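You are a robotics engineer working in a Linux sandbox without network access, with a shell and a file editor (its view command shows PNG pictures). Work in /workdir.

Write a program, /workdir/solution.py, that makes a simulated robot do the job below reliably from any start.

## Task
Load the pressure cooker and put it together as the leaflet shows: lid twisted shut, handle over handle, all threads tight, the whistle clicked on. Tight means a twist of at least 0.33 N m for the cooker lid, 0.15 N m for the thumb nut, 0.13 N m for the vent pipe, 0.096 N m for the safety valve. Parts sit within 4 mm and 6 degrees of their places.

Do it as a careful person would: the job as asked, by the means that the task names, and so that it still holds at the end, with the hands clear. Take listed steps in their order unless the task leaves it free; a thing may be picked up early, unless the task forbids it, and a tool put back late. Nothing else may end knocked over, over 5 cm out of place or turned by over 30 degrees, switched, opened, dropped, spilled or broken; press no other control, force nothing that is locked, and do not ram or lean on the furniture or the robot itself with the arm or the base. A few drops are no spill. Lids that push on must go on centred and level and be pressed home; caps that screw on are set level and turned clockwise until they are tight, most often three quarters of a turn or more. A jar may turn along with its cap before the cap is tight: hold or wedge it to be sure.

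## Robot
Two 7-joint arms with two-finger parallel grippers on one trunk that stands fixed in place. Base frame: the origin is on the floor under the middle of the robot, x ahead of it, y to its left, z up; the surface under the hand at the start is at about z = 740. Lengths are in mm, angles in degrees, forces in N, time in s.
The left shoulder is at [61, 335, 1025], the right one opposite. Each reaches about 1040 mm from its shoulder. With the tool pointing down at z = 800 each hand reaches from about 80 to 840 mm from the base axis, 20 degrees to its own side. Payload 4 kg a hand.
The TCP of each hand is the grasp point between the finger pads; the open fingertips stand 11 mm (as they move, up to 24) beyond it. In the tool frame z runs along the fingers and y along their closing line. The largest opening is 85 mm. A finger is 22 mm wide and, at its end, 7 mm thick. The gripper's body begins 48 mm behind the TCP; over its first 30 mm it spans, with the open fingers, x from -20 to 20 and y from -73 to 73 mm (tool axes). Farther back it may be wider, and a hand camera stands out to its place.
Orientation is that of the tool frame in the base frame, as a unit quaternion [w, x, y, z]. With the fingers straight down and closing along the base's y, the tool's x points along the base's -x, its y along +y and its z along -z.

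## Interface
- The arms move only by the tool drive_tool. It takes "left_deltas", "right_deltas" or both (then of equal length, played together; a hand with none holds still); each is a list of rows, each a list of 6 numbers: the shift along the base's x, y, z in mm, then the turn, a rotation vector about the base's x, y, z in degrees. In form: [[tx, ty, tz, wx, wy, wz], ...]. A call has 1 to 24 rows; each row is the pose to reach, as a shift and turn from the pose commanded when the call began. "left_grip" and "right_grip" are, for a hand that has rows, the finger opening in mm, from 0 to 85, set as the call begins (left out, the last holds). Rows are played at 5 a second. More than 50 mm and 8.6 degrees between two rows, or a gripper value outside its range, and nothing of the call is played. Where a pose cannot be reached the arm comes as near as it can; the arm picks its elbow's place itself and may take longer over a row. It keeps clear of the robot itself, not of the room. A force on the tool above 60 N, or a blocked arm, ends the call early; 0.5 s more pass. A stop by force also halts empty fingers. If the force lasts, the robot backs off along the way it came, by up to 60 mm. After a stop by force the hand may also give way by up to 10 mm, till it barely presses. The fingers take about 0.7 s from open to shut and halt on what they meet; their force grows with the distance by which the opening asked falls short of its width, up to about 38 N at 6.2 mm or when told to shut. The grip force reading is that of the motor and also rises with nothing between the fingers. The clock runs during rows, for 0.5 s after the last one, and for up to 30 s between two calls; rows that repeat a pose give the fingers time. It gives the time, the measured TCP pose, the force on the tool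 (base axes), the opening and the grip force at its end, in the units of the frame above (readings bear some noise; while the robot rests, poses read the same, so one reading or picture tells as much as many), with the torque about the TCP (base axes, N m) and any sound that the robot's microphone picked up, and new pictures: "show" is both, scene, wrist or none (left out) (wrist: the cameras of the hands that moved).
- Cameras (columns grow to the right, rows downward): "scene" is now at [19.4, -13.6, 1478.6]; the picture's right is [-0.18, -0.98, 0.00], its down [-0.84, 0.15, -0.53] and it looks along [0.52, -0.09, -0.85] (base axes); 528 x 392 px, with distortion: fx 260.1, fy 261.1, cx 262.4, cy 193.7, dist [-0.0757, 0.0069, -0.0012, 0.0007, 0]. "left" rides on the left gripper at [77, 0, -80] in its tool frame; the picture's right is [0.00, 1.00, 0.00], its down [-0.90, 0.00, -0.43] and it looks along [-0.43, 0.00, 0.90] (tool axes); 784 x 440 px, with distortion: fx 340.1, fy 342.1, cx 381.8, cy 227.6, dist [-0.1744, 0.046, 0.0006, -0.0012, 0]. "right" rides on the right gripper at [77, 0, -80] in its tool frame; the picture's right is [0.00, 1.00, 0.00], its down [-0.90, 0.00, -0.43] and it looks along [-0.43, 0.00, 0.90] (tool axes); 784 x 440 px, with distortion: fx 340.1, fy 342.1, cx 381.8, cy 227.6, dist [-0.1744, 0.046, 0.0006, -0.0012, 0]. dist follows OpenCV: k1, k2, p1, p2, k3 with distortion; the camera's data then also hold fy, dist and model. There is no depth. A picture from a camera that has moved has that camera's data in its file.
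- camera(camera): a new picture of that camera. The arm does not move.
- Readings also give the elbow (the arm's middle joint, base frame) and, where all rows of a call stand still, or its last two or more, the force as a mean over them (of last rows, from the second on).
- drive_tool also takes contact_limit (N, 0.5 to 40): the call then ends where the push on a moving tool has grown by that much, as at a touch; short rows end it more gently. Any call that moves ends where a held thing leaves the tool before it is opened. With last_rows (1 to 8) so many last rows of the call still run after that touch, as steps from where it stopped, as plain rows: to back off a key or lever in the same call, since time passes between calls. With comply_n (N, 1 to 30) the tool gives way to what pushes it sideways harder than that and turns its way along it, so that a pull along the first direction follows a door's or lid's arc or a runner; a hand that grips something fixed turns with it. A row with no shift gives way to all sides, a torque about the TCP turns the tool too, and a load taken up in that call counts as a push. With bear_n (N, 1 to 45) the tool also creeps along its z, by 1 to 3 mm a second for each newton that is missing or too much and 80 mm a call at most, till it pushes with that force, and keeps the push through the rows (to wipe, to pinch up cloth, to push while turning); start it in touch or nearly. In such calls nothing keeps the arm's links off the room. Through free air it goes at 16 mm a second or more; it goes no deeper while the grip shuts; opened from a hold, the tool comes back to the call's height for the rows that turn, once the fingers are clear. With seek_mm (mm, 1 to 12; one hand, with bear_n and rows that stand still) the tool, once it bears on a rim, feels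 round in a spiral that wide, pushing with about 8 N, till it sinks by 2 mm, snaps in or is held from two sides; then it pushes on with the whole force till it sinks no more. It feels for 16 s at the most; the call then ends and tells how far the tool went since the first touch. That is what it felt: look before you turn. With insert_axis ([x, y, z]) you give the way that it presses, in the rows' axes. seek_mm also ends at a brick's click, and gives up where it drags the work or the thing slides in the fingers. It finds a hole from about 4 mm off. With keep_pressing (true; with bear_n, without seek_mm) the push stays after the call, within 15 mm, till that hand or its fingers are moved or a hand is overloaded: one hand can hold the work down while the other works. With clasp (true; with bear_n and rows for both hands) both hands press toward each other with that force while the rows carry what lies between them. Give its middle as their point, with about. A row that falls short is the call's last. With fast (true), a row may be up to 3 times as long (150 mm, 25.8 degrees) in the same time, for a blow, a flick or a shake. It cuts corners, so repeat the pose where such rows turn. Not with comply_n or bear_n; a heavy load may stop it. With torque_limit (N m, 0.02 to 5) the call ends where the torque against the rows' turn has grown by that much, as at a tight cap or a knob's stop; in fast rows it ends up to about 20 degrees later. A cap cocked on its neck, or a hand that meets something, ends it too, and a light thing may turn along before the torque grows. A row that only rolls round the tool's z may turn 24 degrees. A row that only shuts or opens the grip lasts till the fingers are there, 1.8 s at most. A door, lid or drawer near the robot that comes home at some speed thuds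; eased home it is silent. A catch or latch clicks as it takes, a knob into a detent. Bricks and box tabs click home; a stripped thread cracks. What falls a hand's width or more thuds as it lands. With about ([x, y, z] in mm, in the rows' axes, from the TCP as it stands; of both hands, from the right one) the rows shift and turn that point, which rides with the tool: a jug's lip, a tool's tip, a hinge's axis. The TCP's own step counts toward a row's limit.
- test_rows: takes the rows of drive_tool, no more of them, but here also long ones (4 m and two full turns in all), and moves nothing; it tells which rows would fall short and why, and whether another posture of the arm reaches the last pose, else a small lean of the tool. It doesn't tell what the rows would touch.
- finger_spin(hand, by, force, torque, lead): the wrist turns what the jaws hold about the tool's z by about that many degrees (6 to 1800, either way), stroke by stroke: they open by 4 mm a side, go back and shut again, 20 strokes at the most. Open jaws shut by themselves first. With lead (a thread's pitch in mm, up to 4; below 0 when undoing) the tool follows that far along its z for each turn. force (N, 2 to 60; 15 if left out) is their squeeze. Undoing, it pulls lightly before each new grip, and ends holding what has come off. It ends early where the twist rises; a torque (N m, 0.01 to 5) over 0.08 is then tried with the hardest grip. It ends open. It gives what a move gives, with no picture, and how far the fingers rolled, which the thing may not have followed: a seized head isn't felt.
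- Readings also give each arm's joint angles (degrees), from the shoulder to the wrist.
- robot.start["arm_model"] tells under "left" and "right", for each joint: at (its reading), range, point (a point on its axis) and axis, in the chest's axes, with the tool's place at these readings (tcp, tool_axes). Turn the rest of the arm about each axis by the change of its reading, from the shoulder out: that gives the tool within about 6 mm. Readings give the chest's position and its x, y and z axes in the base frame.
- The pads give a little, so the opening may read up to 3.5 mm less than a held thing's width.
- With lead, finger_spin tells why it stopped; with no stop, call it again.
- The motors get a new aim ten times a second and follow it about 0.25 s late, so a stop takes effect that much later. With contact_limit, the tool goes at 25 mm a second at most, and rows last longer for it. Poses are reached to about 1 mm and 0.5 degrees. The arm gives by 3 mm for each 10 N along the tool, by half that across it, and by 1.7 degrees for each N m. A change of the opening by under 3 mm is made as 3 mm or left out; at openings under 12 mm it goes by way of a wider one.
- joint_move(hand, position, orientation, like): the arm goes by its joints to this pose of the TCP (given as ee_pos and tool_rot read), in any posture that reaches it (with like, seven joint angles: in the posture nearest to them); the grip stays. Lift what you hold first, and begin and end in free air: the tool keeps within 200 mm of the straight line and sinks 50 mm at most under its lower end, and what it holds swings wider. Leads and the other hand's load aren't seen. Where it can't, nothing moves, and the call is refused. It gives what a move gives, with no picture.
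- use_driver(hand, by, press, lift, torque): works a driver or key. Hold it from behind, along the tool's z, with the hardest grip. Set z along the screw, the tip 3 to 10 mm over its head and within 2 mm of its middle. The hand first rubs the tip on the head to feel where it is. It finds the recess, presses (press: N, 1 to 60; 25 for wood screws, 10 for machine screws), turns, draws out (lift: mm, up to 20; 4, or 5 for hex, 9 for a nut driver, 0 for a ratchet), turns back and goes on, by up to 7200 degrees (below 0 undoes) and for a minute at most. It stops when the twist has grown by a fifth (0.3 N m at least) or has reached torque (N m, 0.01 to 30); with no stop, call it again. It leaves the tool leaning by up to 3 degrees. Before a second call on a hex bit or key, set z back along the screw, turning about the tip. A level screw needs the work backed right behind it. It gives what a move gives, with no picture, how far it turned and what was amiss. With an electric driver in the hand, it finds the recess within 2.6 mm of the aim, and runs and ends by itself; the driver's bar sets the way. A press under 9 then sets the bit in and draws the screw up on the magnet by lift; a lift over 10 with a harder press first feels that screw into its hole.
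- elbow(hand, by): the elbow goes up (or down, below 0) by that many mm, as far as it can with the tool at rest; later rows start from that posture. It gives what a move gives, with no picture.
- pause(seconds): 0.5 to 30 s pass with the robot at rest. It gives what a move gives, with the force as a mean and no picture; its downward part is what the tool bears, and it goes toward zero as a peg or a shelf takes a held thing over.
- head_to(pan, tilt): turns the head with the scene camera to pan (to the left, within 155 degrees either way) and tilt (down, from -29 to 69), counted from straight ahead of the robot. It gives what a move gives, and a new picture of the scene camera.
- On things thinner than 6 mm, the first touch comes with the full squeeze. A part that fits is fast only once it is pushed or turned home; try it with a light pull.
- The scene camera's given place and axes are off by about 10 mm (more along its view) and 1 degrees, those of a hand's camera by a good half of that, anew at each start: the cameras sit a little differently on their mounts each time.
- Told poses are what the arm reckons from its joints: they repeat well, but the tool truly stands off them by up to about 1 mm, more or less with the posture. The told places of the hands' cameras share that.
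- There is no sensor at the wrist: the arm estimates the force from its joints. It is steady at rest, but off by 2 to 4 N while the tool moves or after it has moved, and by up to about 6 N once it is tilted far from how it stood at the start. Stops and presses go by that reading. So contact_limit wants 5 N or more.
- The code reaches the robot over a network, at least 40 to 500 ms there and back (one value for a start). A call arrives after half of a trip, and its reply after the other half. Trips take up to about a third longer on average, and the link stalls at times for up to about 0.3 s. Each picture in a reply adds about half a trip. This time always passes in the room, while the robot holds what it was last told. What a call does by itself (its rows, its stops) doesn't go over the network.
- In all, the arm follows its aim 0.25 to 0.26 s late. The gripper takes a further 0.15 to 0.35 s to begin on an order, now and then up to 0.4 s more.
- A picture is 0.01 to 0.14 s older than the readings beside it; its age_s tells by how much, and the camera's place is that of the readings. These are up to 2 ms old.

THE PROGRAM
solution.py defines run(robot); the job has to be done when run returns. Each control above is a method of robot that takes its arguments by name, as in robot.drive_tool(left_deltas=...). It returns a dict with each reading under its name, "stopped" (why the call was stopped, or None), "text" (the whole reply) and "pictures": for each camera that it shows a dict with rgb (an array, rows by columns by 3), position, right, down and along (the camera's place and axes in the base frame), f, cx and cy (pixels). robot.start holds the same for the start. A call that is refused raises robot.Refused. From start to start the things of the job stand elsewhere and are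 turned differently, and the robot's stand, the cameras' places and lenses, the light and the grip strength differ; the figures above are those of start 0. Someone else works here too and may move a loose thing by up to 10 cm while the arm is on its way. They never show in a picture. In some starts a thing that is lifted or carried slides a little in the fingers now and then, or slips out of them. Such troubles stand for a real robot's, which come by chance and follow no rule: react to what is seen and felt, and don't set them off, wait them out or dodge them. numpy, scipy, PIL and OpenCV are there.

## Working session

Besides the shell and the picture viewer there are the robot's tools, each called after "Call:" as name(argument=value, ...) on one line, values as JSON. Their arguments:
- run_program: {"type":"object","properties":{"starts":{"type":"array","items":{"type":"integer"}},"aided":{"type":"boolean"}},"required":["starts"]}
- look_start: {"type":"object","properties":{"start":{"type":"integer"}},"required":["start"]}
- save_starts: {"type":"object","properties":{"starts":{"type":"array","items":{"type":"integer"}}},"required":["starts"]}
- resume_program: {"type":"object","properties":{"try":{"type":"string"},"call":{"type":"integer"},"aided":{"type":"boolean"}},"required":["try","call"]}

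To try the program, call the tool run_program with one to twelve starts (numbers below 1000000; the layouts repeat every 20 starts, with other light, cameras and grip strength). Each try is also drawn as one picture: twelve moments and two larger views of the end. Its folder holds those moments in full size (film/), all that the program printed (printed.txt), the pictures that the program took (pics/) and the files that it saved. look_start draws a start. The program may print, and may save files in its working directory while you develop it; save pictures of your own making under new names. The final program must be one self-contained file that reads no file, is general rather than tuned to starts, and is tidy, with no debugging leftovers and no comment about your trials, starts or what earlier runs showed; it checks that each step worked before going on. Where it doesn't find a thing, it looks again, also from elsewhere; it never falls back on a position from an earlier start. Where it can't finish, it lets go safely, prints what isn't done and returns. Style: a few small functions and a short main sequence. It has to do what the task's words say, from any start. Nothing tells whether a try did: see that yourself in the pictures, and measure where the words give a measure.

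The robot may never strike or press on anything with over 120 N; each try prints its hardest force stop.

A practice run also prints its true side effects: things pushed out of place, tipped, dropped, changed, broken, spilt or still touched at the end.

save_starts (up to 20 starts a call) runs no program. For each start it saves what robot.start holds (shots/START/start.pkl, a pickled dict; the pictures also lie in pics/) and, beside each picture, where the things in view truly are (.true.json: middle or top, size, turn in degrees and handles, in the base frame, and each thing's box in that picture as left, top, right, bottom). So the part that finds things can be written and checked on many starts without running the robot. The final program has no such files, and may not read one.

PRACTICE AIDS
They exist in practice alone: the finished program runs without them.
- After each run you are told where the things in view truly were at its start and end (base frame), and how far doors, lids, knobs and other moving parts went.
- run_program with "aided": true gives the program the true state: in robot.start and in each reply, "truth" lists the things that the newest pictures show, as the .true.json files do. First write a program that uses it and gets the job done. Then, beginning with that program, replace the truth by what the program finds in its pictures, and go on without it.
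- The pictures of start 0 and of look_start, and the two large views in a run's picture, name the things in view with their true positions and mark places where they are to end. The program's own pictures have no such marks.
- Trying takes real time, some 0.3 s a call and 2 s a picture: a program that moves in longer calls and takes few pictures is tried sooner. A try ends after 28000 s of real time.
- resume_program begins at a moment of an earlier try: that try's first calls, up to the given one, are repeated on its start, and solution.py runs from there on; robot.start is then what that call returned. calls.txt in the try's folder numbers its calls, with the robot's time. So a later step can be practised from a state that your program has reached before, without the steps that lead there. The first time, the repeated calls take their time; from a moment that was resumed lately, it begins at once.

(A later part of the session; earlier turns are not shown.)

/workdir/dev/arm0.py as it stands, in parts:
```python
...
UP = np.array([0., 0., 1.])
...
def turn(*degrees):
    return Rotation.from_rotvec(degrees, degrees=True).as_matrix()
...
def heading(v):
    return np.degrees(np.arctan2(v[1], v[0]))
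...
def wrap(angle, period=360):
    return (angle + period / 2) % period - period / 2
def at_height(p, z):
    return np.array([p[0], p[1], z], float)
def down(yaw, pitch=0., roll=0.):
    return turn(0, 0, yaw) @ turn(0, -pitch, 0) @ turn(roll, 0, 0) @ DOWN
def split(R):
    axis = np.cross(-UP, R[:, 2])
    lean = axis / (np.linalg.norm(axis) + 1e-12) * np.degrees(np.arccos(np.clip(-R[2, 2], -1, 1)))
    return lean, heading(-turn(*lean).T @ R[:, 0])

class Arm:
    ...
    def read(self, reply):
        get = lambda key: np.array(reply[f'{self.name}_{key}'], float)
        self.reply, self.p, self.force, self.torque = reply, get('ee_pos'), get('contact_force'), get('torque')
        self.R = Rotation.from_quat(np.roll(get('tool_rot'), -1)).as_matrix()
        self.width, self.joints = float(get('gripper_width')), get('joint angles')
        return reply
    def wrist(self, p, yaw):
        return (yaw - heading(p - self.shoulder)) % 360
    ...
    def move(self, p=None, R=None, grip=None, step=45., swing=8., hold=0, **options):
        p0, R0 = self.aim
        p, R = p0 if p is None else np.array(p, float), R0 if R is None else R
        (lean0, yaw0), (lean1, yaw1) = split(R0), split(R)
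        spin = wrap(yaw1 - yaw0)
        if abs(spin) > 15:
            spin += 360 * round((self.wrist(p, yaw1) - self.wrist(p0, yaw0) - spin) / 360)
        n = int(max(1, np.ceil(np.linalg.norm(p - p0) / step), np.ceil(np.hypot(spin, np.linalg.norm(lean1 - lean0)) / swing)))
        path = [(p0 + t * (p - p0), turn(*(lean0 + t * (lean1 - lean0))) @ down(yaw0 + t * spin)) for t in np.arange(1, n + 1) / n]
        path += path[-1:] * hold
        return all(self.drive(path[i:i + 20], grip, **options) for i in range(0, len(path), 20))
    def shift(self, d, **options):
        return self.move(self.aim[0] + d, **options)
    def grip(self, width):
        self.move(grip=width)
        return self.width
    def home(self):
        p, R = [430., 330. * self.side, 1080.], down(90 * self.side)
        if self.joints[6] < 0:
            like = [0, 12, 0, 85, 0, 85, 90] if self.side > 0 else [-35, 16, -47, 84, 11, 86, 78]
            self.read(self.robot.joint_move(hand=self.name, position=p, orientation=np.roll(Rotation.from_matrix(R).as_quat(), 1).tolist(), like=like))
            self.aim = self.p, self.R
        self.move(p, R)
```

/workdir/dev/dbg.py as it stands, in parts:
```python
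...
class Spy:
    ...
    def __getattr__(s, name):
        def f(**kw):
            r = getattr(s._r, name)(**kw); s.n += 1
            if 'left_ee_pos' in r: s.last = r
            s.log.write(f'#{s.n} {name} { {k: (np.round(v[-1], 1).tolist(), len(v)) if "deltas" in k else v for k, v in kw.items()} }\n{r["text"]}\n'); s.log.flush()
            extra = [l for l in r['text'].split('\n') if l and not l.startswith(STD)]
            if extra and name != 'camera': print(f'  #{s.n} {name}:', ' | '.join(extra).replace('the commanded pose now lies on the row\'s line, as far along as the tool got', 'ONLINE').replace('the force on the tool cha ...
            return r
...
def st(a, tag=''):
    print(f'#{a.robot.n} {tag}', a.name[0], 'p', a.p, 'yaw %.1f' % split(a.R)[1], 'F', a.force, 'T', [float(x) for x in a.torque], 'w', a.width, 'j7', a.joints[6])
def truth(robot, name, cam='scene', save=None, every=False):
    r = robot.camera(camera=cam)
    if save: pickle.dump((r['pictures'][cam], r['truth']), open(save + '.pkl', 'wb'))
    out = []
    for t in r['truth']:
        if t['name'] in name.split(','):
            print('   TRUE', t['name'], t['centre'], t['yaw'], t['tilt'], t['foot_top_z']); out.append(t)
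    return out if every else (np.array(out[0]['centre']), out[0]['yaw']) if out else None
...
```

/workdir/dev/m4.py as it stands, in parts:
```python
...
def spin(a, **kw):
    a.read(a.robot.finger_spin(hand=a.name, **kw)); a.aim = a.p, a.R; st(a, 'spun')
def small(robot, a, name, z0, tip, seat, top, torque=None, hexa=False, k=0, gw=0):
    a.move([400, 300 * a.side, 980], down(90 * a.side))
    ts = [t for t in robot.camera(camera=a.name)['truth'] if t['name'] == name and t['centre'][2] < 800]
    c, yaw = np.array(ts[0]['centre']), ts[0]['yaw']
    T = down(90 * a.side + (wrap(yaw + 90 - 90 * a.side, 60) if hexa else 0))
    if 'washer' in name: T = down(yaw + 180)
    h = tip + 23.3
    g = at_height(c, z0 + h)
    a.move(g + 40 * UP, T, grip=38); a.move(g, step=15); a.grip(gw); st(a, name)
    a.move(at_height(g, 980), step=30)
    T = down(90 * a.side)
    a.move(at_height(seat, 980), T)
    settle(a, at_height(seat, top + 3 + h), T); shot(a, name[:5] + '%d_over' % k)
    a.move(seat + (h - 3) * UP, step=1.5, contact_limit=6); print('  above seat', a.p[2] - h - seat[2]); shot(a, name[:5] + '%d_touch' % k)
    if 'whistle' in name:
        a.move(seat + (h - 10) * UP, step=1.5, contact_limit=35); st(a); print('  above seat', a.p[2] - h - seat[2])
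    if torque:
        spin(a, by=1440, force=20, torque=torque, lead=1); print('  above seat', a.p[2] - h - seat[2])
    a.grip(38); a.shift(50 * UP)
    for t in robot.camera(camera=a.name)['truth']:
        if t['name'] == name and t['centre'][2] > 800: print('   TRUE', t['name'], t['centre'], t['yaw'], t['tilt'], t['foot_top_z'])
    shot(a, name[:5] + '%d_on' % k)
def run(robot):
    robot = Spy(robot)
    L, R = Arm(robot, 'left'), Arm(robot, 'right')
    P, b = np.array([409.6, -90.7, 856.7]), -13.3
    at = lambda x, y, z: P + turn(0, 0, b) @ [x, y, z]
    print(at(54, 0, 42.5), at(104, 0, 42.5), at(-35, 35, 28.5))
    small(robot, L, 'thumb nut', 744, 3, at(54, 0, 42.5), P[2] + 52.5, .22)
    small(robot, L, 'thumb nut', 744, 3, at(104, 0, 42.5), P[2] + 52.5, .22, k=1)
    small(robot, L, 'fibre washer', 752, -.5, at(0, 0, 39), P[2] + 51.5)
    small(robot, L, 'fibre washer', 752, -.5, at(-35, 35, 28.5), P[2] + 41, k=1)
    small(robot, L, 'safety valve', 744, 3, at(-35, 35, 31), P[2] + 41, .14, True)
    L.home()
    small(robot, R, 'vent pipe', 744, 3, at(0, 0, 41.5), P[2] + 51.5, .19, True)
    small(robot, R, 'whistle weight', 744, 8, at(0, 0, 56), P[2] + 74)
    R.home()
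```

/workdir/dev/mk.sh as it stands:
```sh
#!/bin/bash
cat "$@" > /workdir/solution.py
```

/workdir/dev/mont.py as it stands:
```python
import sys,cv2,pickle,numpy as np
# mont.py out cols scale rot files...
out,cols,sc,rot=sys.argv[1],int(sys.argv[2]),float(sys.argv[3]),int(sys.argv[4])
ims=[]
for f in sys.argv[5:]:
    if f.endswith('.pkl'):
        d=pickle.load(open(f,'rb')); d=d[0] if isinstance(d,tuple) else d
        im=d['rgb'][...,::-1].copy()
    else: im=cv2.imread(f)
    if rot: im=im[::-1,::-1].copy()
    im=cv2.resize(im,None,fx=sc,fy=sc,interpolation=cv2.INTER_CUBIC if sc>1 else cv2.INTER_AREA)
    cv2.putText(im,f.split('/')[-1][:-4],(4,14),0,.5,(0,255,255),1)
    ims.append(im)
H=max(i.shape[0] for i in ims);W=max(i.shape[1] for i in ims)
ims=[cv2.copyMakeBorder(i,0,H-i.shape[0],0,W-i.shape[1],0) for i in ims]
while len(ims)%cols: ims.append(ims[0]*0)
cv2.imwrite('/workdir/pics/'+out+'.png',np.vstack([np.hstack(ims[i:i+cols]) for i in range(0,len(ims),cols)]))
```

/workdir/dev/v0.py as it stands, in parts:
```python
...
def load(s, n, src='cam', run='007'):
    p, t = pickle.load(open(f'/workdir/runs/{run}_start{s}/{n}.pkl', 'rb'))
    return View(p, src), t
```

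```bash
cd /workdir; head -22 runs/015_start0/printed.txt | cut -c1-330
```

```text
[ 462.2 -103.1  899.2] [ 510.8 -114.6  899.2] [383.6 -48.6 885.2]
#5 thumb nut l p [362.3 351.4 770. ] yaw 90.1 F [-2.1  0.   1.4] T [0.01, -0.38, 0.1] w 24.8 j7 59.1
  #13 drive_tool: stopped in row 8 (left hand): TOUCH; ONLINE
  above seat 7.399999999999977
  #15 finger_spin: fingers rolled: 860.0 | strokes: 6
#15 spun l p [ 462.1 -102.8  930. ] yaw -49.9 F [-0.9 -0.8 -1. ] T [0.11, -0.14, 0.05] w 37.6 j7 160.8
  above seat 4.5
   TRUE thumb nut [462.0, -103.0, 911.0] 136.0 0 [905.0, 918.0]
  #20 drive_tool: left hand out of reach, approached as far as the arm can: row 5 (row 5: joint 6, 7 at its end (1 is at the shoulder); short by 5.0 mm and 3.0 degrees)
  #22 drive_tool: left hand out of reach, approached as far as the arm can: row 1 (row 1: joint 6, 7 at its end (1 is at the shoulder); short by 15.0 mm and 8.0 degrees)
#25 thumb nut l p [364.4 299.  770.5] yaw -86.3 F [-1.  -1.8 -1. ] T [0.29, -0.37, 0.07] w 24.8 j7 174.5
  #27 drive_tool: left hand out of reach, approached as far as the arm can: row 1 (row 1: joint 6, 7 at its end (1 is at the shoulder); short by 12.0 mm and 5.0 degrees)
  #28 drive_tool: left hand out of reach, approached as far as the arm can: row 1 (row 1: joint 6, 7 at its end (1 is at the shoulder); short by 17.0 mm and 7.0 degrees)
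  #29 drive_tool: left hand out of reach, approached as far as the arm can: row 7 (row 7: joint 6, 7 at its end (1 is at the shoulder); short by 42.0 mm and 0.0 degrees)
  #30 drive_tool: left hand out of reach, approached as far as the arm can: row 1 (row 1: joint 6, 7 at its end (1 is at the shoulder); short by 33.0 mm and 0.0 degrees)
  #31 drive_tool: left hand out of reach, approached as far as the arm can: row 1 (row 1: joint 6, 7 at its end (1 is at the shoulder); short by 31.0 mm and 0.0 degrees)
  #33 drive_tool: left hand out of reach, approached as far as the arm can: row 10 (row 10: joint 6, 7 at its end (1 is at the shoulder); short by 3.0 mm and 0.0 degrees)
  above seat 23.100000000000023
  #35 finger_spin: heard: thud, thud | fingers rolled: 0.0 | strokes: 0 | stopped: the grip shut on nothing
#35 spun l p [458.3  14.3 946. ] yaw 91.8 F [-1.5 -0.3 -0.3] T [0.04, -0.21, 0.0] w 0.0 j7 4.8
  above seat 20.5
   TRUE thumb nut [462.0, -103.0, 911.0] 136.0 0 [905.0, 918.0]
```

```bash
cd /workdir; sed -n '176,180p;246,250p' runs/015_start0/calls.txt; grep -A22 '^#15 ' runs/015_start0/log.txt | cut -c1-200; cd dev; python3 mont.py a 3 .66 1 ../runs/015_start0/{thumb0,fibre0,fibre1,safet0}_{over,touch,on}.pkl
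```

```text
176 268.1 s drive_tool
177 268.4 s camera
178 331.3 s finger_spin
179 332.3 s drive_tool
180 333.5 s drive_tool
246 442.7 s drive_tool
247 443.0 s camera
248 505.3 s finger_spin
249 506.7 s drive_tool
250 508.1 s drive_tool
#15 finger_spin {'hand': 'left', 'by': 1440, 'force': 20, 'torque': 0.22, 'lead': 1}
clock: 331.3
left_ee_pos: [462.1, -102.8, 930.0]
left_tool_rot: [0.002, 0.422, 0.907, -0.001]
left_contact_force: [-0.9, -0.8, -1.0]
left_mean force: [-1.23, -0.75, -2.18]
left_torque: [0.11, -0.14, 0.05]
left_gripper_width: 37.6
left_grasp_force: 0.0
left_joint angles: [26.7, 51.6, -48.5, 62.3, 36.7, 80.0, 160.8]
left_elbow: [355.0, 189.9, 1289.9]
right_ee_pos: [430.0, -329.2, 1079.1]
right_tool_rot: [-0.001, 0.708, 0.707, -0.002]
right_contact_force: [-2.0, -0.6, 0.4]
right_mean force: [-1.93, -0.61, 0.39]
right_torque: [0.1, -0.33, -0.06]
right_gripper_width: 17.6
right_grasp_force: 0.1
right_joint angles: [-42.5, 14.7, -54.5, 89.9, 12.1, 81.8, 77.0]
right_elbow: [129.0, -404.9, 1432.8]
chest position: [0.1, -0.0, 1024.8]
chest axes: [[1.0, 0.0, 0.0], [0.0, 1.0, 0.0], [0.0, 0.0, 1.0]]
head pan, tilt: [-10.3, 58.2]
```

View /workdir/pics/a.png

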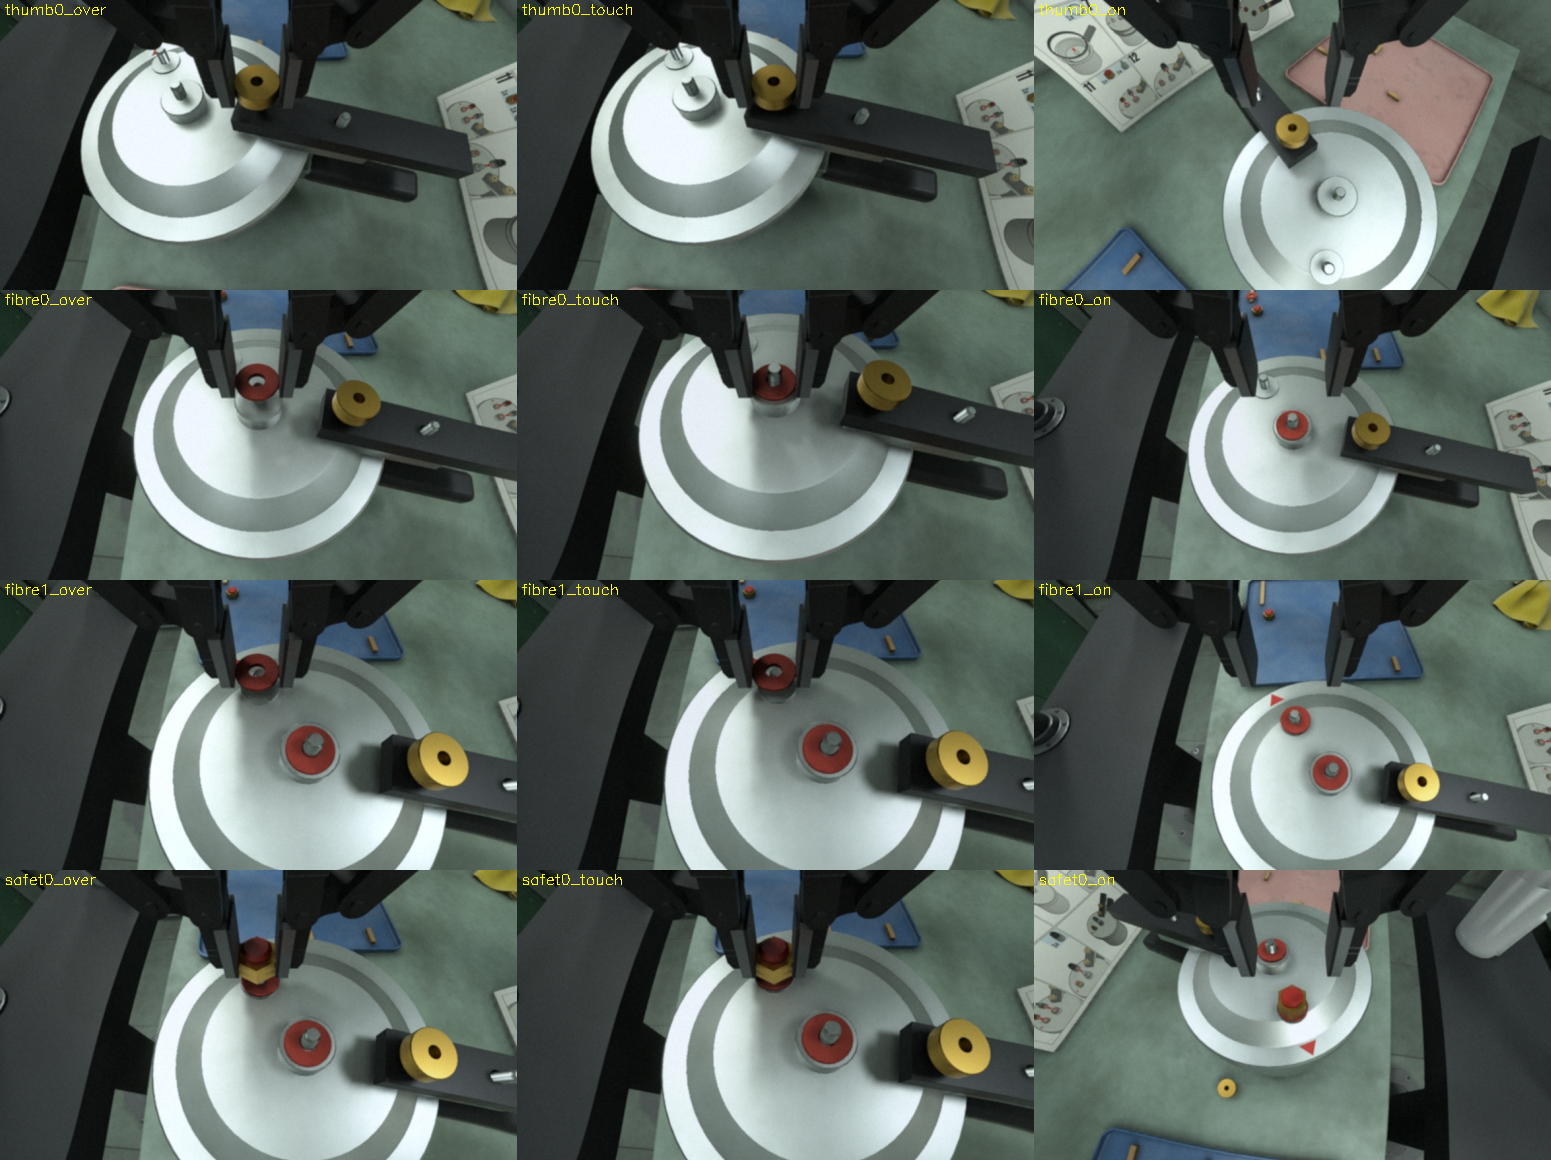

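```bash
cd /workdir/dev; python3 - <<'EOF'
s=open('arm0.py').read()
s=s.replace("""        if abs(spin) > 15:
            spin += 360 * round((self.wrist(p, yaw1) - self.wrist(p0, yaw0) - spin) / 360)
""","""        roll = self.joints[6] - self.side * (spin - wrap(heading(p - self.shoulder) - heading(p0 - self.shoulder)))
        if abs(roll) > 180:
            spin += 360 * self.side * np.sign(roll)
""")
open('arm0.py','w').write(s)
s=open('m4.py').read()
s=s.replace("""        spin(a, by=1440, force=20, torque=torque, lead=1); print('  above seat', a.p[2] - h - seat[2])
""","""        for i in range(5):
            spin(a, by=1800, force=20, torque=torque, lead=1.25); print('  above seat', a.p[2] - h - seat[2])
            if 'stopped' in a.reply['text']: print(a.reply['stopped'], [k for k in a.reply if not k.startswith(('left', 'right'))]); break
""")
open('m4.py','w').write(s)
EOF
./mk.sh arm0.py dbg.py m4.py
```

```text
(no output)
```

Call:
resume_program(try="014_start0", call=163, aided=true)

```text
start 0: the program ran to its end; ended at 1019 s after 140 calls; force stops 0; side effects: none; picture: runs/016_start0/film.png
truly, at the start (base frame, mm): pressure cooker middle [465.0, -88.0, 805.0], turned -88.0 degrees; ring trivet middle [353.0, -303.0, 752.0], turned -91.0 degrees; dal pan middle [512.0, -334.0, 765.0], turned -91.0 degrees; rice pan middle [355.0, -461.0, 765.0], turned -91.0 degrees; pan cover middle [354.0, 150.0, 757.0], turned -86.0 degrees; gasket middle [512.0, -334.0, 755.0], turned -91.0 degrees; lid handle middle [618.0, 110.0, 757.0], turned 104.0 degrees; fibre washer middle [309.0, 351.0, 753.0], turned -86.0 degrees; fibre washer middle [312.0, 299.0, 753.0], turned -86.0 degrees; cooker lid middle [499.0,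 274.0, 770.0], turned -176.0 degrees; thumb nut middle [362.0, 351.0, 750.0], turned -86.0 degrees; thumb nut middle [365.0, 299.0, 750.0], turned -86.0 degrees; vent pipe middle [559.0, -494.0, 760.0], turned -91.0 degrees; safety valve middle [331.0, 246.0, 752.0], turned -86.0 degrees; whistle weight middle [484.0, -492.0, 761.0], turned -91.0 degrees; cooker pans tray middle [447.0, -386.0, 746.0], turned -91.0 degrees
truly, at the end (base frame, mm): pressure cooker middle [461.0, -104.0, 805.0], turned -105.0 degrees; lid handle middle [521.0, -116.0, 894.0], turned -104.0 degrees; fibre washer middle [408.0, -91.0, 897.0], turned -90.0 degrees; fibre washer middle [346.0, -34.0, 877.0], turned -102.0 degrees; cooker lid middle [426.0, -95.0, 883.0], turned -103.0 degrees; thumb nut middle [461.0, -103.0, 907.0], turned -83.0 degrees; thumb nut middle [510.0, -114.0, 907.0], turned -83.0 degrees; vent pipe middle [408.0, -91.0, 915.0], turned -41.0 degrees; safety valve middle [383.0, -48.0, 898.0], turned 145.0 degrees; whistle weight middle [409.0, -91.0, 933.0], turned -93.0 degrees; cooker pans tray middle [446.0, -386.0, 746.0], turned -91.0 degrees; cooker lid tray middle [441.0, 238.0, 746.0], turned -86.0 degrees
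91.0, 897.0] -90.0 0 [896.0, 899.0]
#65 fibre washer l p [312.2 298.2 774.4] yaw 93.7 F [-1.9  0.4 -1.2] T [-0.17, -0.26, -0.04] w 24.8 j7 59.9
  #73 drive_tool: stopped in row 5 (left hand): TOUCH; ONLINE
  above seat 13.399999999999977
   TRUE fibre washer [410.0, -91.0, 897.0] -90.0 0 [896.0, 899.0]
   TRUE fibre washer [383.0, -47.0, 897.0] -105.0 61 [882.0, 912.0]
#83 safety valve l p [331.5 245.8 770. ] yaw 64.0 F [-2.2  0.6 -2.4] T [-0.09, -0.32, 0.1] w 20.0 j7 65.7
  #91 drive_tool: stopped in row 6 (left hand): TOUCH; ONLINE
  above seat 4.600000000000023
  #93 finger_spin: fingers rolled: 880.0 | strokes: 6
#93 spun l p [383.3 -48.8 918.9] yaw -70.0 F [-2.   1.3 -1.4] T [-0.26, -0.3, 0.01] w 31.1 j7 166.7
  above seat 4.899999999999977
  #94 finger_spin: fingers rolled: 322.0 | strokes: 4 | stopped: the twist at the wrist rose to the torque asked for
#94 spun l p [383.6 -48.4 918. ] yaw -3.8 F [-1.2 -0.2 -0.8] T [-0.08, -0.16, -0.02] w 31.1 j7 110.0
  above seat 4.0
the twist at the wrist rose to the torque asked for ['stopped', 'text', 'clock', 'chest position', 'chest axes', 'head pan, tilt', 'fingers rolled', 'strokes', 'truth', 'pictures']
   TRUE safety valve [383.0, -48.0, 898.0] 146.0 0 [889.0, 906.0]
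#104 vent pipe r p [ 559.1 -494.3  771. ] yaw -60.9 F [0.7 0.7 0.9] T [-0.09, -0.02, 0.04] w 20.0 j7 104.6
  #112 drive_tool: stopped in row 4 (right hand): TOUCH; ONLINE
  above seat 11.200000000000045
  #114 finger_spin: fingers rolled: 1000.0 | strokes: 6
#114 spun r p [408.5 -90.5 932.7] yaw -9.6 F [ 0.1 -2.5 -0.9] T [0.26, -0.06, 0.07] w 30.8 j7 -175.1
  above seat 8.200000000000045
  #115 finger_spin: fingers rolled: 322.0 | strokes: 4 | stopped: the twist at the wrist rose to the torque asked for
#115 spun r p [408.6 -91.  931. ] yaw 50.2 F [-2.9 -1.9 -0.3] T [0.36, -0.52, -0.09] w 31.1 j7 -127.2
  above seat 6.5
the twist at the wrist rose to the torque asked for ['stopped', 'text', 'clock', 'chest position', 'chest axes', 'head pan, tilt', 'fingers rolled', 'strokes', 'truth', 'pictures']
   TRUE vent pipe [408.0, -91.0, 915.0] -41.0 0 [899.0, 932.0]
#125 whistle weight r p [ 484.  -490.7  776.4] yaw -89.9 F [-0.7  0.6  3.5] T [0.32, -0.1, 0.0] w 26.8 j7 135.6
  #133 drive_tool: stopped in row 14 (right hand): TOUCH; ONLINE
  above seat 4.0
#135  r p [409.5 -89.5 943.2] yaw -89.9 F [-5.4  0.6 18.4] T [0.0, 0.02, -0.11] w 26.8 j7 66.0
  above seat -0.7999999999999545
   TRUE whistle weight [409.0, -91.0, 933.0] -93.0 0 [916.0, 950.0]
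```

```bash
cd /workdir; head -36 runs/016_start0/printed.txt | cut -c1-230
```

```text
[ 462.2 -103.1  899.2] [ 510.8 -114.6  899.2] [383.6 -48.6 885.2]
#5 thumb nut l p [362.2 351.5 769.8] yaw 90.1 F [-1.3  0.   0. ] T [-0.05, -0.15, 0.04] w 24.8 j7 59.3
  #13 drive_tool: stopped in row 6 (left hand): TOUCH; ONLINE
  above seat 7.100000000000023
  #15 finger_spin: fingers rolled: 860.0 | strokes: 6
#15 spun l p [ 462.9 -103.2  930. ] yaw -50.3 F [-1.6 -1.4 -1. ] T [0.15, -0.28, 0.0] w 37.6 j7 161.2
  above seat 4.5
  #16 finger_spin: fingers rolled: 900.0 | strokes: 6
#16 spun l p [ 463.  -102.8  926.9] yaw -51.1 F [-1.4  0.9 -0.6] T [-0.16, -0.23, 0.16] w 36.7 j7 162.6
  above seat 1.3999999999999773
  #17 finger_spin: fingers rolled: 413.0 | strokes: 5 | stopped: the twist at the wrist rose to the torque asked for
#17 spun l p [ 462.7 -102.8  925.7] yaw 119.8 F [-1.5  0.  -1.2] T [-0.04, -0.2, 0.01] w 34.7 j7 9.0
  above seat 0.20000000000004547
the twist at the wrist rose to the torque asked for ['stopped', 'text', 'clock', 'chest position', 'chest axes', 'head pan, tilt', 'fingers rolled', 'strokes', 'truth', 'pictures']
   TRUE thumb nut [462.0, -103.0, 907.0] -83.0 0 [901.0, 914.0]
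#26 thumb nut l p [365.3 299.  770.5] yaw 89.8 F [-2.3  0.3  0.1] T [-0.05, -0.32, 0.07] w 24.8 j7 73.4
  #34 drive_tool: stopped in row 8 (left hand): TOUCH; ONLINE
  above seat 7.600000000000023
  #36 finger_spin: fingers rolled: 850.0 | strokes: 6
#36 spun l p [ 511.8 -114.6  931. ] yaw -40.4 F [-2.9 -0.3 -0.9] T [-0.1, -0.41, 0.02] w 37.3 j7 161.0
  above seat 5.5
  #37 finger_spin: fingers rolled: 900.0 | strokes: 6
#37 spun l p [ 511.  -115.1  929.3] yaw -40.5 F [-2.   0.5 -1.1] T [-0.07, -0.3, -0.03] w 35.3 j7 160.9
  above seat 3.7999999999999545
  #38 finger_spin: fingers rolled: 413.0 | strokes: 5 | stopped: the twist at the wrist rose to the torque asked for
#38 spun l p [ 510.9 -114.9  928.6] yaw 119.7 F [-1.2 -0.3 -2.8] T [0.01, -0.11, -0.13] w 35.3 j7 12.6
  above seat 3.1000000000000227
the twist at the wrist rose to the torque asked for ['stopped', 'text', 'clock', 'chest position', 'chest axes', 'head pan, tilt', 'fingers rolled', 'strokes', 'truth', 'pictures']
   TRUE thumb nut [462.0, -103.0, 907.0] -84.0 0 [901.0, 914.0]
   TRUE thumb nut [511.0, -115.0, 907.0] -84.0 0 [901.0, 914.0]
#47 fibre washer l p [309.4 351.2 774.9] yaw 94.0 F [-2.   0.5 -0.8] T [-0.15, -0.25, 0.01] w 24.8 j7 82.7
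  #55 drive_tool: stopped in row 13 (left hand): TOUCH; ONLINE
  above seat 1.3999999999999773
   TRUE fibre washer [410.0, -91.0, 897.0] -90.0 0 [896.0, 899.0]
#65 fibre washer l p [312.2 298.2 774.4] yaw 93.7 F [-1.9  0.4 -1.2] T [-0.17, -0.26, -0.04] w 24.8 j7 59.9
  #73 drive_tool: stopped in row 5 (left hand): TOUCH; ONLINE
```

```bash
cd /workdir
for r in 009 010 011 012 013 014 015 016; do echo $r $(stat -c '%y' runs/${r}_start0/solution.py | cut -c12-19) $(stat -c '%y' runs/${r}_start0/film.png | cut -c12-19) $(stat -c '%w' runs/${r}_start0 | cut -c12-19); done; stat -c '%y %n' dev/m?.py; grep -c heard runs/016_start0/log.txt; grep heard runs/0*/log.txt | sort | uniq -c; cd dev; python3 mont.py a 3 .66 1 ../runs/016_start0/{fibre1,vent?0,whist0}_{over,touch,on}.pkl
```

```text
009 19:03:26 00:00:00 19:03:26
010 19:08:40 00:00:00 19:08:40
011 19:13:28 00:00:00 19:13:28
012 19:19:11 00:00:00 19:19:11
013 19:22:44 00:00:00 19:22:44
014 19:27:15 00:00:00 19:27:15
015 19:32:59 00:00:00 19:32:59
016 19:47:44 00:00:00 19:47:44
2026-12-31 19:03:09.991786250 +0000 dev/m1.py
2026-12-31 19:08:25.417204609 +0000 dev/m2.py
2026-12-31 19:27:09.798251447 +0000 dev/m3.py
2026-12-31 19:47:36.056840017 +0000 dev/m4.py
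0
      1 runs/015_start0/log.txt:heard: thud
      1 runs/015_start0/log.txt:heard: thud, thud
```

View /workdir/pics/a.png

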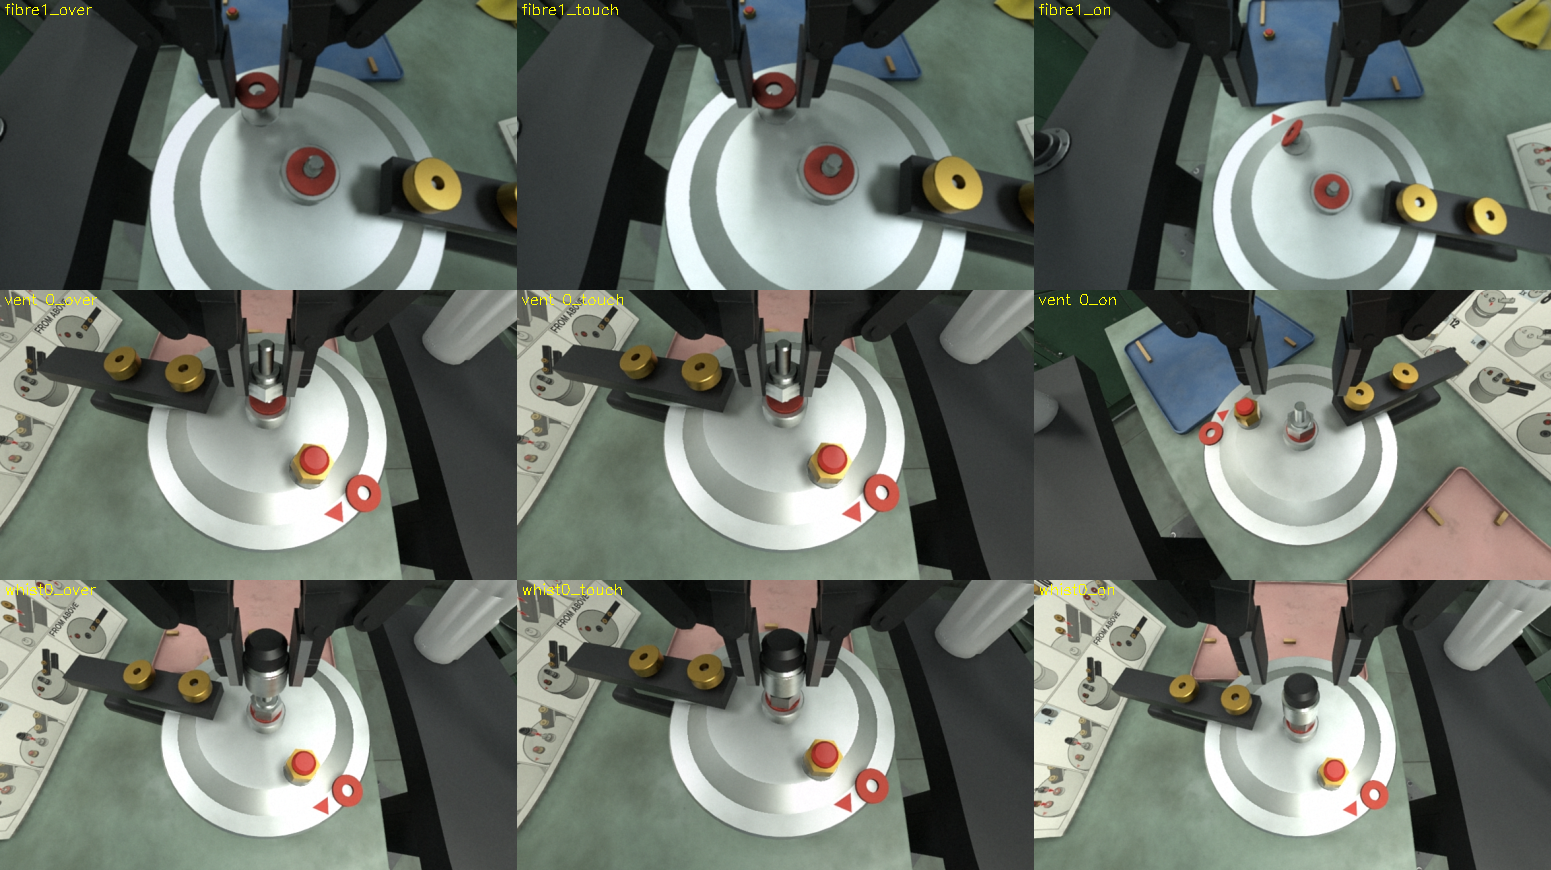

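```bash
cd /workdir; for d in runs/007_*; do echo $d $(stat -c '%w %y %z' $d | cut -c12-19,47-55,83-91) $(stat -c '%z' $d/film.png | cut -c12-19) $(tail -1 $d/calls.txt) $(ls $d/pics | wc -l); done; stat -c '%w %z' runs/01[0-6]*/film.png | cut -c12-19,47-55; tail -12 runs/016_start0/calls.txt; cd dev; cat > m5.py <<'EOF'
def run(robot):
    robot = Spy(robot)
    L, R = Arm(robot, 'left'), Arm(robot, 'right')
    st(R)
    R.grip(38); R.shift(35 * UP); R.grip(0)
    R.shift(-12 * UP, step=2, contact_limit=6); st(R, 'touch')
    for i in range(7):
        R.shift(-2 * UP, hold=2); st(R)
        t = truth(robot, 'whistle weight', 'right')
        if R.force[2] > 46: break
    R.shift(40 * UP); truth(robot, 'whistle weight,vent pipe', 'right', 'pressed')
EOF
./mk.sh arm0.py dbg.py m5.py
```

```text
runs/007_start0 18:46:28 18:48:06 18:48:06 18:48:06 71 102.5 s drive_tool 76
runs/007_start12 18:46:28 18:48:00 18:48:00 18:48:00 71 90.7 s drive_tool 76
runs/007_start18 18:46:29 18:48:00 18:48:00 18:48:00 71 87.7 s drive_tool 76
runs/007_start19 18:46:27 18:47:54 18:47:54 18:47:54 71 83.0 s drive_tool 76
runs/007_start6 18:46:44 18:48:32 18:48:32 18:48:32 71 128.0 s drive_tool 76
runs/007_start7 18:46:45 18:48:08 18:48:08 18:48:08 71 78.2 s drive_tool 76
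19:12:49 19:12:49
19:18:30 19:18:30
19:22:12 19:22:12
19:25:30 19:25:30
19:32:09 19:32:09
19:46:13 19:46:13
20:16:39 20:16:39
292 1004.0 s drive_tool
293 1005.0 s drive_tool
294 1006.0 s drive_tool
295 1006.3 s camera
296 1010.1 s drive_tool
297 1010.4 s camera
298 1013.3 s drive_tool
299 1015.1 s drive_tool
300 1016.3 s drive_tool
301 1016.5 s camera
302 1016.9 s camera
303 1019.0 s drive_tool
```

```bash
cd /workdir/dev; python3 - <<'EOF'
s=open('m4.py').read()
s=s.replace("""        a.move(seat + (h - 10) * UP, step=1.5, contact_limit=35); st(a); print('  above seat', a.p[2] - h - seat[2])
""","""        for i in range(9):
            a.shift(-2 * UP, hold=2); st(a); truth(robot, name, a.name)
            if a.force[2] > 45: break
""")
i=s.index("    small(robot, L, 'thumb nut'"); j=s.index("    L.home()")
s=s[:i]+"    small(robot, L, 'fibre washer', 752, -.5, at(0, 0, 39), P[2] + 51.5)\n"+s[j:]
open('m5.py','w').write(s)
EOF
./mk.sh arm0.py dbg.py m5.py
```

```text
(no output)
```

Call:
resume_program(try="014_start0", call=163, aided=true)

```text
start 0: the program ran to its end; ended at 440 s after 77 calls; force stops 0; side effects: none; picture: runs/017_start0/film.png
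truly, at the start (base frame, mm): pressure cooker middle [465.0, -88.0, 805.0], turned -88.0 degrees; ring trivet middle [353.0, -303.0, 752.0], turned -91.0 degrees; dal pan middle [512.0, -334.0, 765.0], turned -91.0 degrees; rice pan middle [355.0, -461.0, 765.0], turned -91.0 degrees; pan cover middle [354.0, 150.0, 757.0], turned -86.0 degrees; gasket middle [512.0, -334.0, 755.0], turned -91.0 degrees; lid handle middle [618.0, 110.0, 757.0], turned 104.0 degrees; fibre washer middle [309.0, 351.0, 753.0], turned -86.0 degrees; fibre washer middle [312.0, 299.0, 753.0], turned -86.0 degrees; cooker lid middle [499.0, 274.0, 770.0], turned -176.0 degrees; thumb nut middle [362.0, 351.0, 750.0], turned -86.0 degrees; thumb nut middle [365.0, 299.0, 750.0], turned -86.0 degrees; vent pipe middle [559.0, -494.0, 760.0], turned -91.0 degrees; safety valve middle [331.0, 246.0, 752.0], turned -86.0 degrees; whistle weight middle [484.0, -492.0, 761.0], turned -91.0 degrees; cooker pans tray middle [447.0, -386.0, 746.0], turned -91.0 degrees
truly, at the end (base frame, mm): pressure cooker middle [462.0, -104.0, 805.0], turned -105.0 degrees; lid handle middle [523.0, -109.0, 895.0], turned -100.0 degrees; fibre washer middle [409.0, -91.0, 898.0], turned -87.0 degrees; fibre washer middle [312.0, 299.0, 753.0], turned -86.0 degrees; cooker lid middle [427.0, -93.0, 884.0], turned -100.0 degrees; thumb nut middle [362.0, 351.0, 750.0], turned -86.0 degrees; thumb nut middle [365.0, 299.0, 750.0], turned -86.0 degrees; safety valve middle [331.0, 246.0, 752.0], turned -86.0 degrees; whistle weight middle [410.0, -91.0, 931.0], turned -114.0 degrees; cooker pans tray middle [446.0, -386.0, 746.0], turned -91.0 degrees; cooker lid tray middle [441.0, 238.0, 746.0], turned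 -86.0 degrees
opped in row 9 (right hand): TOUCH; ONLINE
  above seat 4.600000000000023
  #34 finger_spin: fingers rolled: 990.0 | strokes: 6
#34 spun r p [409.3 -90.3 925.1] yaw -0.1 F [ 0.3 -1.   1. ] T [0.08, -0.05, 0.09] w 31.1 j7 -175.0
  above seat 0.6000000000000227
  #35 finger_spin: fingers rolled: 71.0 | strokes: 3 | stopped: the twist at the wrist rose to the torque asked for
#35 spun r p [409.8 -90.  925. ] yaw 88.3 F [-0.1  0.1  0.1] T [0.06, -0.11, 0.11] w 31.1 j7 -104.3
  above seat 0.5
the twist at the wrist rose to the torque asked for ['stopped', 'text', 'clock', 'chest position', 'chest axes', 'head pan, tilt', 'fingers rolled', 'strokes', 'truth', 'pictures']
   TRUE vent pipe [410.0, -91.0, 915.0] -122.0 0 [899.0, 932.0]
#45 whistle weight r p [ 484.2 -491.4  775.8] yaw -89.7 F [-1.1  0.2  1.9] T [-0.04, -0.06, 0.05] w 26.8 j7 128.3
  #53 drive_tool: stopped in row 16 (right hand): TOUCH; ONLINE
  above seat 3.5
#55  r p [410.2 -90.  947.5] yaw -89.7 F [-0.1 -0.7  4.9] T [0.06, -0.06, -0.03] w 26.8 j7 61.2
   TRUE whistle weight [410.0, -91.0, 933.0] -92.0 0 [916.0, 950.0]
#57  r p [410.3 -90.  947.4] yaw -89.7 F [-0.7 -0.1  8.5] T [0.08, -0.04, -0.02] w 26.8 j7 61.3
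   TRUE whistle weight [410.0, -91.0, 933.0] -92.0 0 [915.0, 950.0]
#59  r p [410.3 -89.9 947.4] yaw -89.7 F [-1.6 -0.6 12.5] T [0.05, -0.02, -0.03] w 26.8 j7 61.4
   TRUE whistle weight [410.0, -91.0, 932.0] -92.0 0 [915.0, 950.0]
#61  r p [410.4 -89.8 947.3] yaw -89.7 F [-2.3 -1.3 16.2] T [0.04, 0.01, -0.03] w 26.8 j7 61.4
   TRUE whistle weight [410.0, -90.0, 932.0] -92.0 0 [915.0, 950.0]
#63  r p [410.3 -89.7 947.2] yaw -89.7 F [-1.4 -1.6 17.8] T [0.04, -0.03, -0.03] w 26.8 j7 61.2
   TRUE whistle weight [410.0, -90.0, 932.0] -92.0 0 [915.0, 949.0]
#65  r p [410.5 -89.7 945.3] yaw -89.7 F [-2.5 -1.6 19.6] T [0.16, 0.06, 0.0] w 26.8 j7 61.4
   TRUE whistle weight [410.0, -90.0, 932.0] -92.0 0 [915.0, 949.0]
#67  r p [410.5 -89.4 943.1] yaw -89.7 F [-2.8 -1.6 19.1] T [0.09, 0.06, 0.11] w 26.8 j7 61.4
   TRUE whistle weight [410.0, -90.0, 932.0] -94.0 0 [915.0, 949.0]
#69  r p [410.4 -89.1 940.7] yaw -89.7 F [-2.  -2.  17.7] T [0.14, 0.03, 0.05] w 26.8 j7 61.3
   TRUE whistle weight [410.0, -90.0, 932.0] -97.0 0 [915.0, 949.0]
  #71 drive_tool: heard: snap
#71  r p [410.1 -88.9 936.5] yaw -89.7 F [-2.1  1.  14.5] T [0.03, 0.12, -0.19] w 25.2 j7 61.5
   TRUE whistle weight [410.0, -91.0, 931.0] -114.0 0 [914.0, 948.0]
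   TRUE whistle weight [410.0, -91.0, 931.0] -114.0 0 [914.0, 948.0]
```

```bash
cd /workdir; ls runs/017_start0/pics | tail -5; head -8 runs/017_start0/printed.txt | cut -c1-200; python3 - <<'EOF'
import pickle,glob,os
for r in ('016','017'):
  for f in sorted(glob.glob(f'runs/{r}_start0/*.pkl'),key=os.path.getmtime):
    p,t=pickle.load(open(f,'rb'))
    print(r,os.path.basename(f),[(x['centre'],x['yaw']) for x in t if x['name'] in('cooker lid','pressure cooker')])
EOF
```

```text
277_right.png
280_right.json
280_right.png
281_right.json
281_right.png
[ 462.2 -103.1  899.2] [ 510.8 -114.6  899.2] [383.6 -48.6 885.2]
#5 fibre washer l p [309.1 351.  774.4] yaw 94.3 F [-1.2  0.5  0.3] T [-0.09, -0.19, 0.12] w 24.8 j7 53.0
  #13 drive_tool: stopped in row 13 (left hand): TOUCH; ONLINE
  above seat 1.5
   TRUE fibre washer [409.0, -91.0, 897.0] -90.0 0 [896.0, 899.0]
#24 vent pipe r p [ 559.9 -494.7  770.6] yaw -61.0 F [0.3 0.2 2.1] T [-0.01, -0.06, -0.1] w 20.0 j7 104.4
  #32 drive_tool: stopped in row 9 (right hand): TOUCH; ONLINE
  above seat 4.600000000000023
016 thumb0_over.pkl [([462.0, -104.0, 805.0], -105.0), ([427.0, -95.0, 883.0], -103.0)]
016 thumb0_touch.pkl [([462.0, -104.0, 805.0], -105.0), ([427.0, -95.0, 883.0], -103.0)]
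016 thumb0_on.pkl [([462.0, -104.0, 805.0], -105.0), ([427.0, -95.0, 883.0], -103.0)]
016 thumb1_over.pkl [([462.0, -104.0, 805.0], -105.0), ([427.0, -95.0, 883.0], -103.0)]
016 thumb1_touch.pkl [([462.0, -104.0, 805.0], -105.0), ([427.0, -95.0, 883.0], -103.0)]
016 thumb1_on.pkl [([462.0, -105.0, 805.0], -105.0), ([427.0, -95.0, 883.0], -103.0)]
016 fibre0_over.pkl [([462.0, -105.0, 805.0], -105.0), ([427.0, -95.0, 883.0], -103.0)]
016 fibre0_touch.pkl [([462.0, -105.0, 805.0], -105.0), ([427.0, -95.0, 883.0], -103.0)]
016 fibre0_on.pkl [([462.0, -105.0, 805.0], -105.0), ([427.0, -95.0, 883.0], -103.0)]
016 fibre1_over.pkl [([462.0, -105.0, 805.0], -105.0), ([427.0, -95.0, 883.0], -103.0)]
016 fibre1_touch.pkl [([462.0, -105.0, 805.0], -105.0), ([427.0, -95.0, 883.0], -103.0)]
016 fibre1_on.pkl [([462.0, -105.0, 805.0], -105.0), ([427.0, -95.0, 883.0], -103.0)]
016 safet0_over.pkl [([462.0, -105.0, 805.0], -105.0), ([427.0, -95.0, 883.0], -103.0)]
016 safet0_touch.pkl [([461.0, -104.0, 805.0], -105.0), ([426.0, -95.0, 883.0], -103.0)]
016 safet0_on.pkl [([461.0, -104.0, 805.0], -105.0), ([426.0, -95.0, 883.0], -102.0)]
016 vent 0_over.pkl [([461.0, -104.0, 805.0], -105.0), ([426.0, -95.0, 883.0], -102.0)]
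016 vent 0_touch.pkl [([461.0, -104.0, 805.0], -105.0), ([426.0, -95.0, 883.0], -102.0)]
016 vent 0_on.pkl [([460.0, -104.0, 805.0], -105.0), ([426.0, -95.0, 883.0], -103.0)]
016 whist0_over.pkl [([460.0, -104.0, 805.0], -105.0), ([426.0, -95.0, 883.0], -103.0)]
016 whist0_touch.pkl [([460.0, -104.0, 805.0], -105.0), ([426.0, -95.0, 883.0], -103.0)]
016 whist0_on.pkl [([461.0, -104.0, 805.0], -105.0), ([426.0, -95.0, 883.0], -103.0)]
017 fibre0_over.pkl [([462.0, -104.0, 805.0], -105.0), ([427.0, -95.0, 883.0], -103.0)]
017 fibre0_touch.pkl [([462.0, -104.0, 805.0], -105.0), ([427.0, -95.0, 883.0], -103.0)]
017 fibre0_on.pkl [([462.0, -104.0, 805.0], -105.0), ([427.0, -95.0, 883.0], -103.0)]
017 vent 0_over.pkl [([462.0, -104.0, 805.0], -105.0), ([427.0, -95.0, 883.0], -103.0)]
017 vent 0_touch.pkl [([462.0, -104.0, 805.0], -105.0), ([427.0, -95.0, 883.0], -103.0)]
017 vent 0_on.pkl [([462.0, -104.0, 805.0], -105.0), ([427.0, -94.0, 884.0], -100.0)]
017 whist0_over.pkl [([462.0, -104.0, 805.0], -105.0), ([427.0, -94.0, 884.0], -100.0)]
017 whist0_touch.pkl [([462.0, -104.0, 805.0], -105.0), ([427.0, -94.0, 884.0], -100.0)]
017 whist0_on.pkl [([462.0, -104.0, 805.0], -105.0), ([427.0, -93.0, 884.0], -100.0)]
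```

```bash
cd /workdir/dev
python3 - <<'EOF'
s=open('m5.py').read()
i=s.index("        for i in range(5):\n            spin"); j=s.index("    a.grip(38); a.shift(50 * UP)")
s=s[:i]+'''        def tv():
            t = {t['name']: t for t in robot.camera(camera=a.name)['truth']}
            return [t[n]['yaw'] for n in (name, 'cooker lid', 'pressure cooker')], t[name]['foot_top_z'][0]
        def roll(deg, per, lead=0, **kw):
            p0, R0 = a.aim; n = int(np.ceil(abs(deg) / per)); j = a.joints[6]; t0 = a.reply['clock']
            rows = [[0, 0, -lead * deg / 360 * (i + 1) / n, 0, 0, -deg * (i + 1) / n] for i in range(n)]
            r = a.read(robot.drive_tool(**{a.name + '_deltas': rows}, **kw)); a.aim = (at_height(p0, a.p[2]), down(split(a.R)[1])) if r['stopped'] else (p0 + rows[-1][:3], turn(*rows[-1][3:]) @ R0)
            return (a.joints[6] - j) * a.side, r['stopped'], r['clock'] - t0
        print(roll(120, 12, 1.25, torque_limit=.12), tv())
        for i in range(8):
            a.grip(30); roll(-180 if i else -60 * round((100 - a.joints[6]) / 60), 22); a.grip(0)
            r = roll(240 if i else 180, 12, 1.25, torque_limit=.08); print(np.round(r[0]), r[1] and 'STOP', np.round(r[2], 1), tv(), a.force, a.torque[2], a.width, a.joints[6])
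            if r[1]: break
            a.grip(30); roll(-60, 22)
        for lim in (.1, .1, .15, .15, .2, .2, .3, .3, .4, .5):
            a.grip(30); a.grip(0)
            r = roll(40, 3, 0, torque_limit=lim); print(lim, np.round(r[0], 1), r[1] and 'STOP', tv(), a.torque[2], a.width)
            if a.joints[6] < -120: a.grip(30); roll(-120, 22)
'''+s[j:]
s=s.replace("    small(robot, R, 'whistle weight', 744, 8, at(0, 0, 56), P[2] + 74)\n","")
open('m6.py','w').write(s)
s=open('dbg.py').read()
s=s.replace("if extra and name != 'camera':","if extra and name != 'camera' and 'torque_limit' not in kw or 'heard' in r['text']:")
open('dbg.py','w').write(s)
EOF
./mk.sh arm0.py dbg.py m6.py
```

```text
(no output)
```

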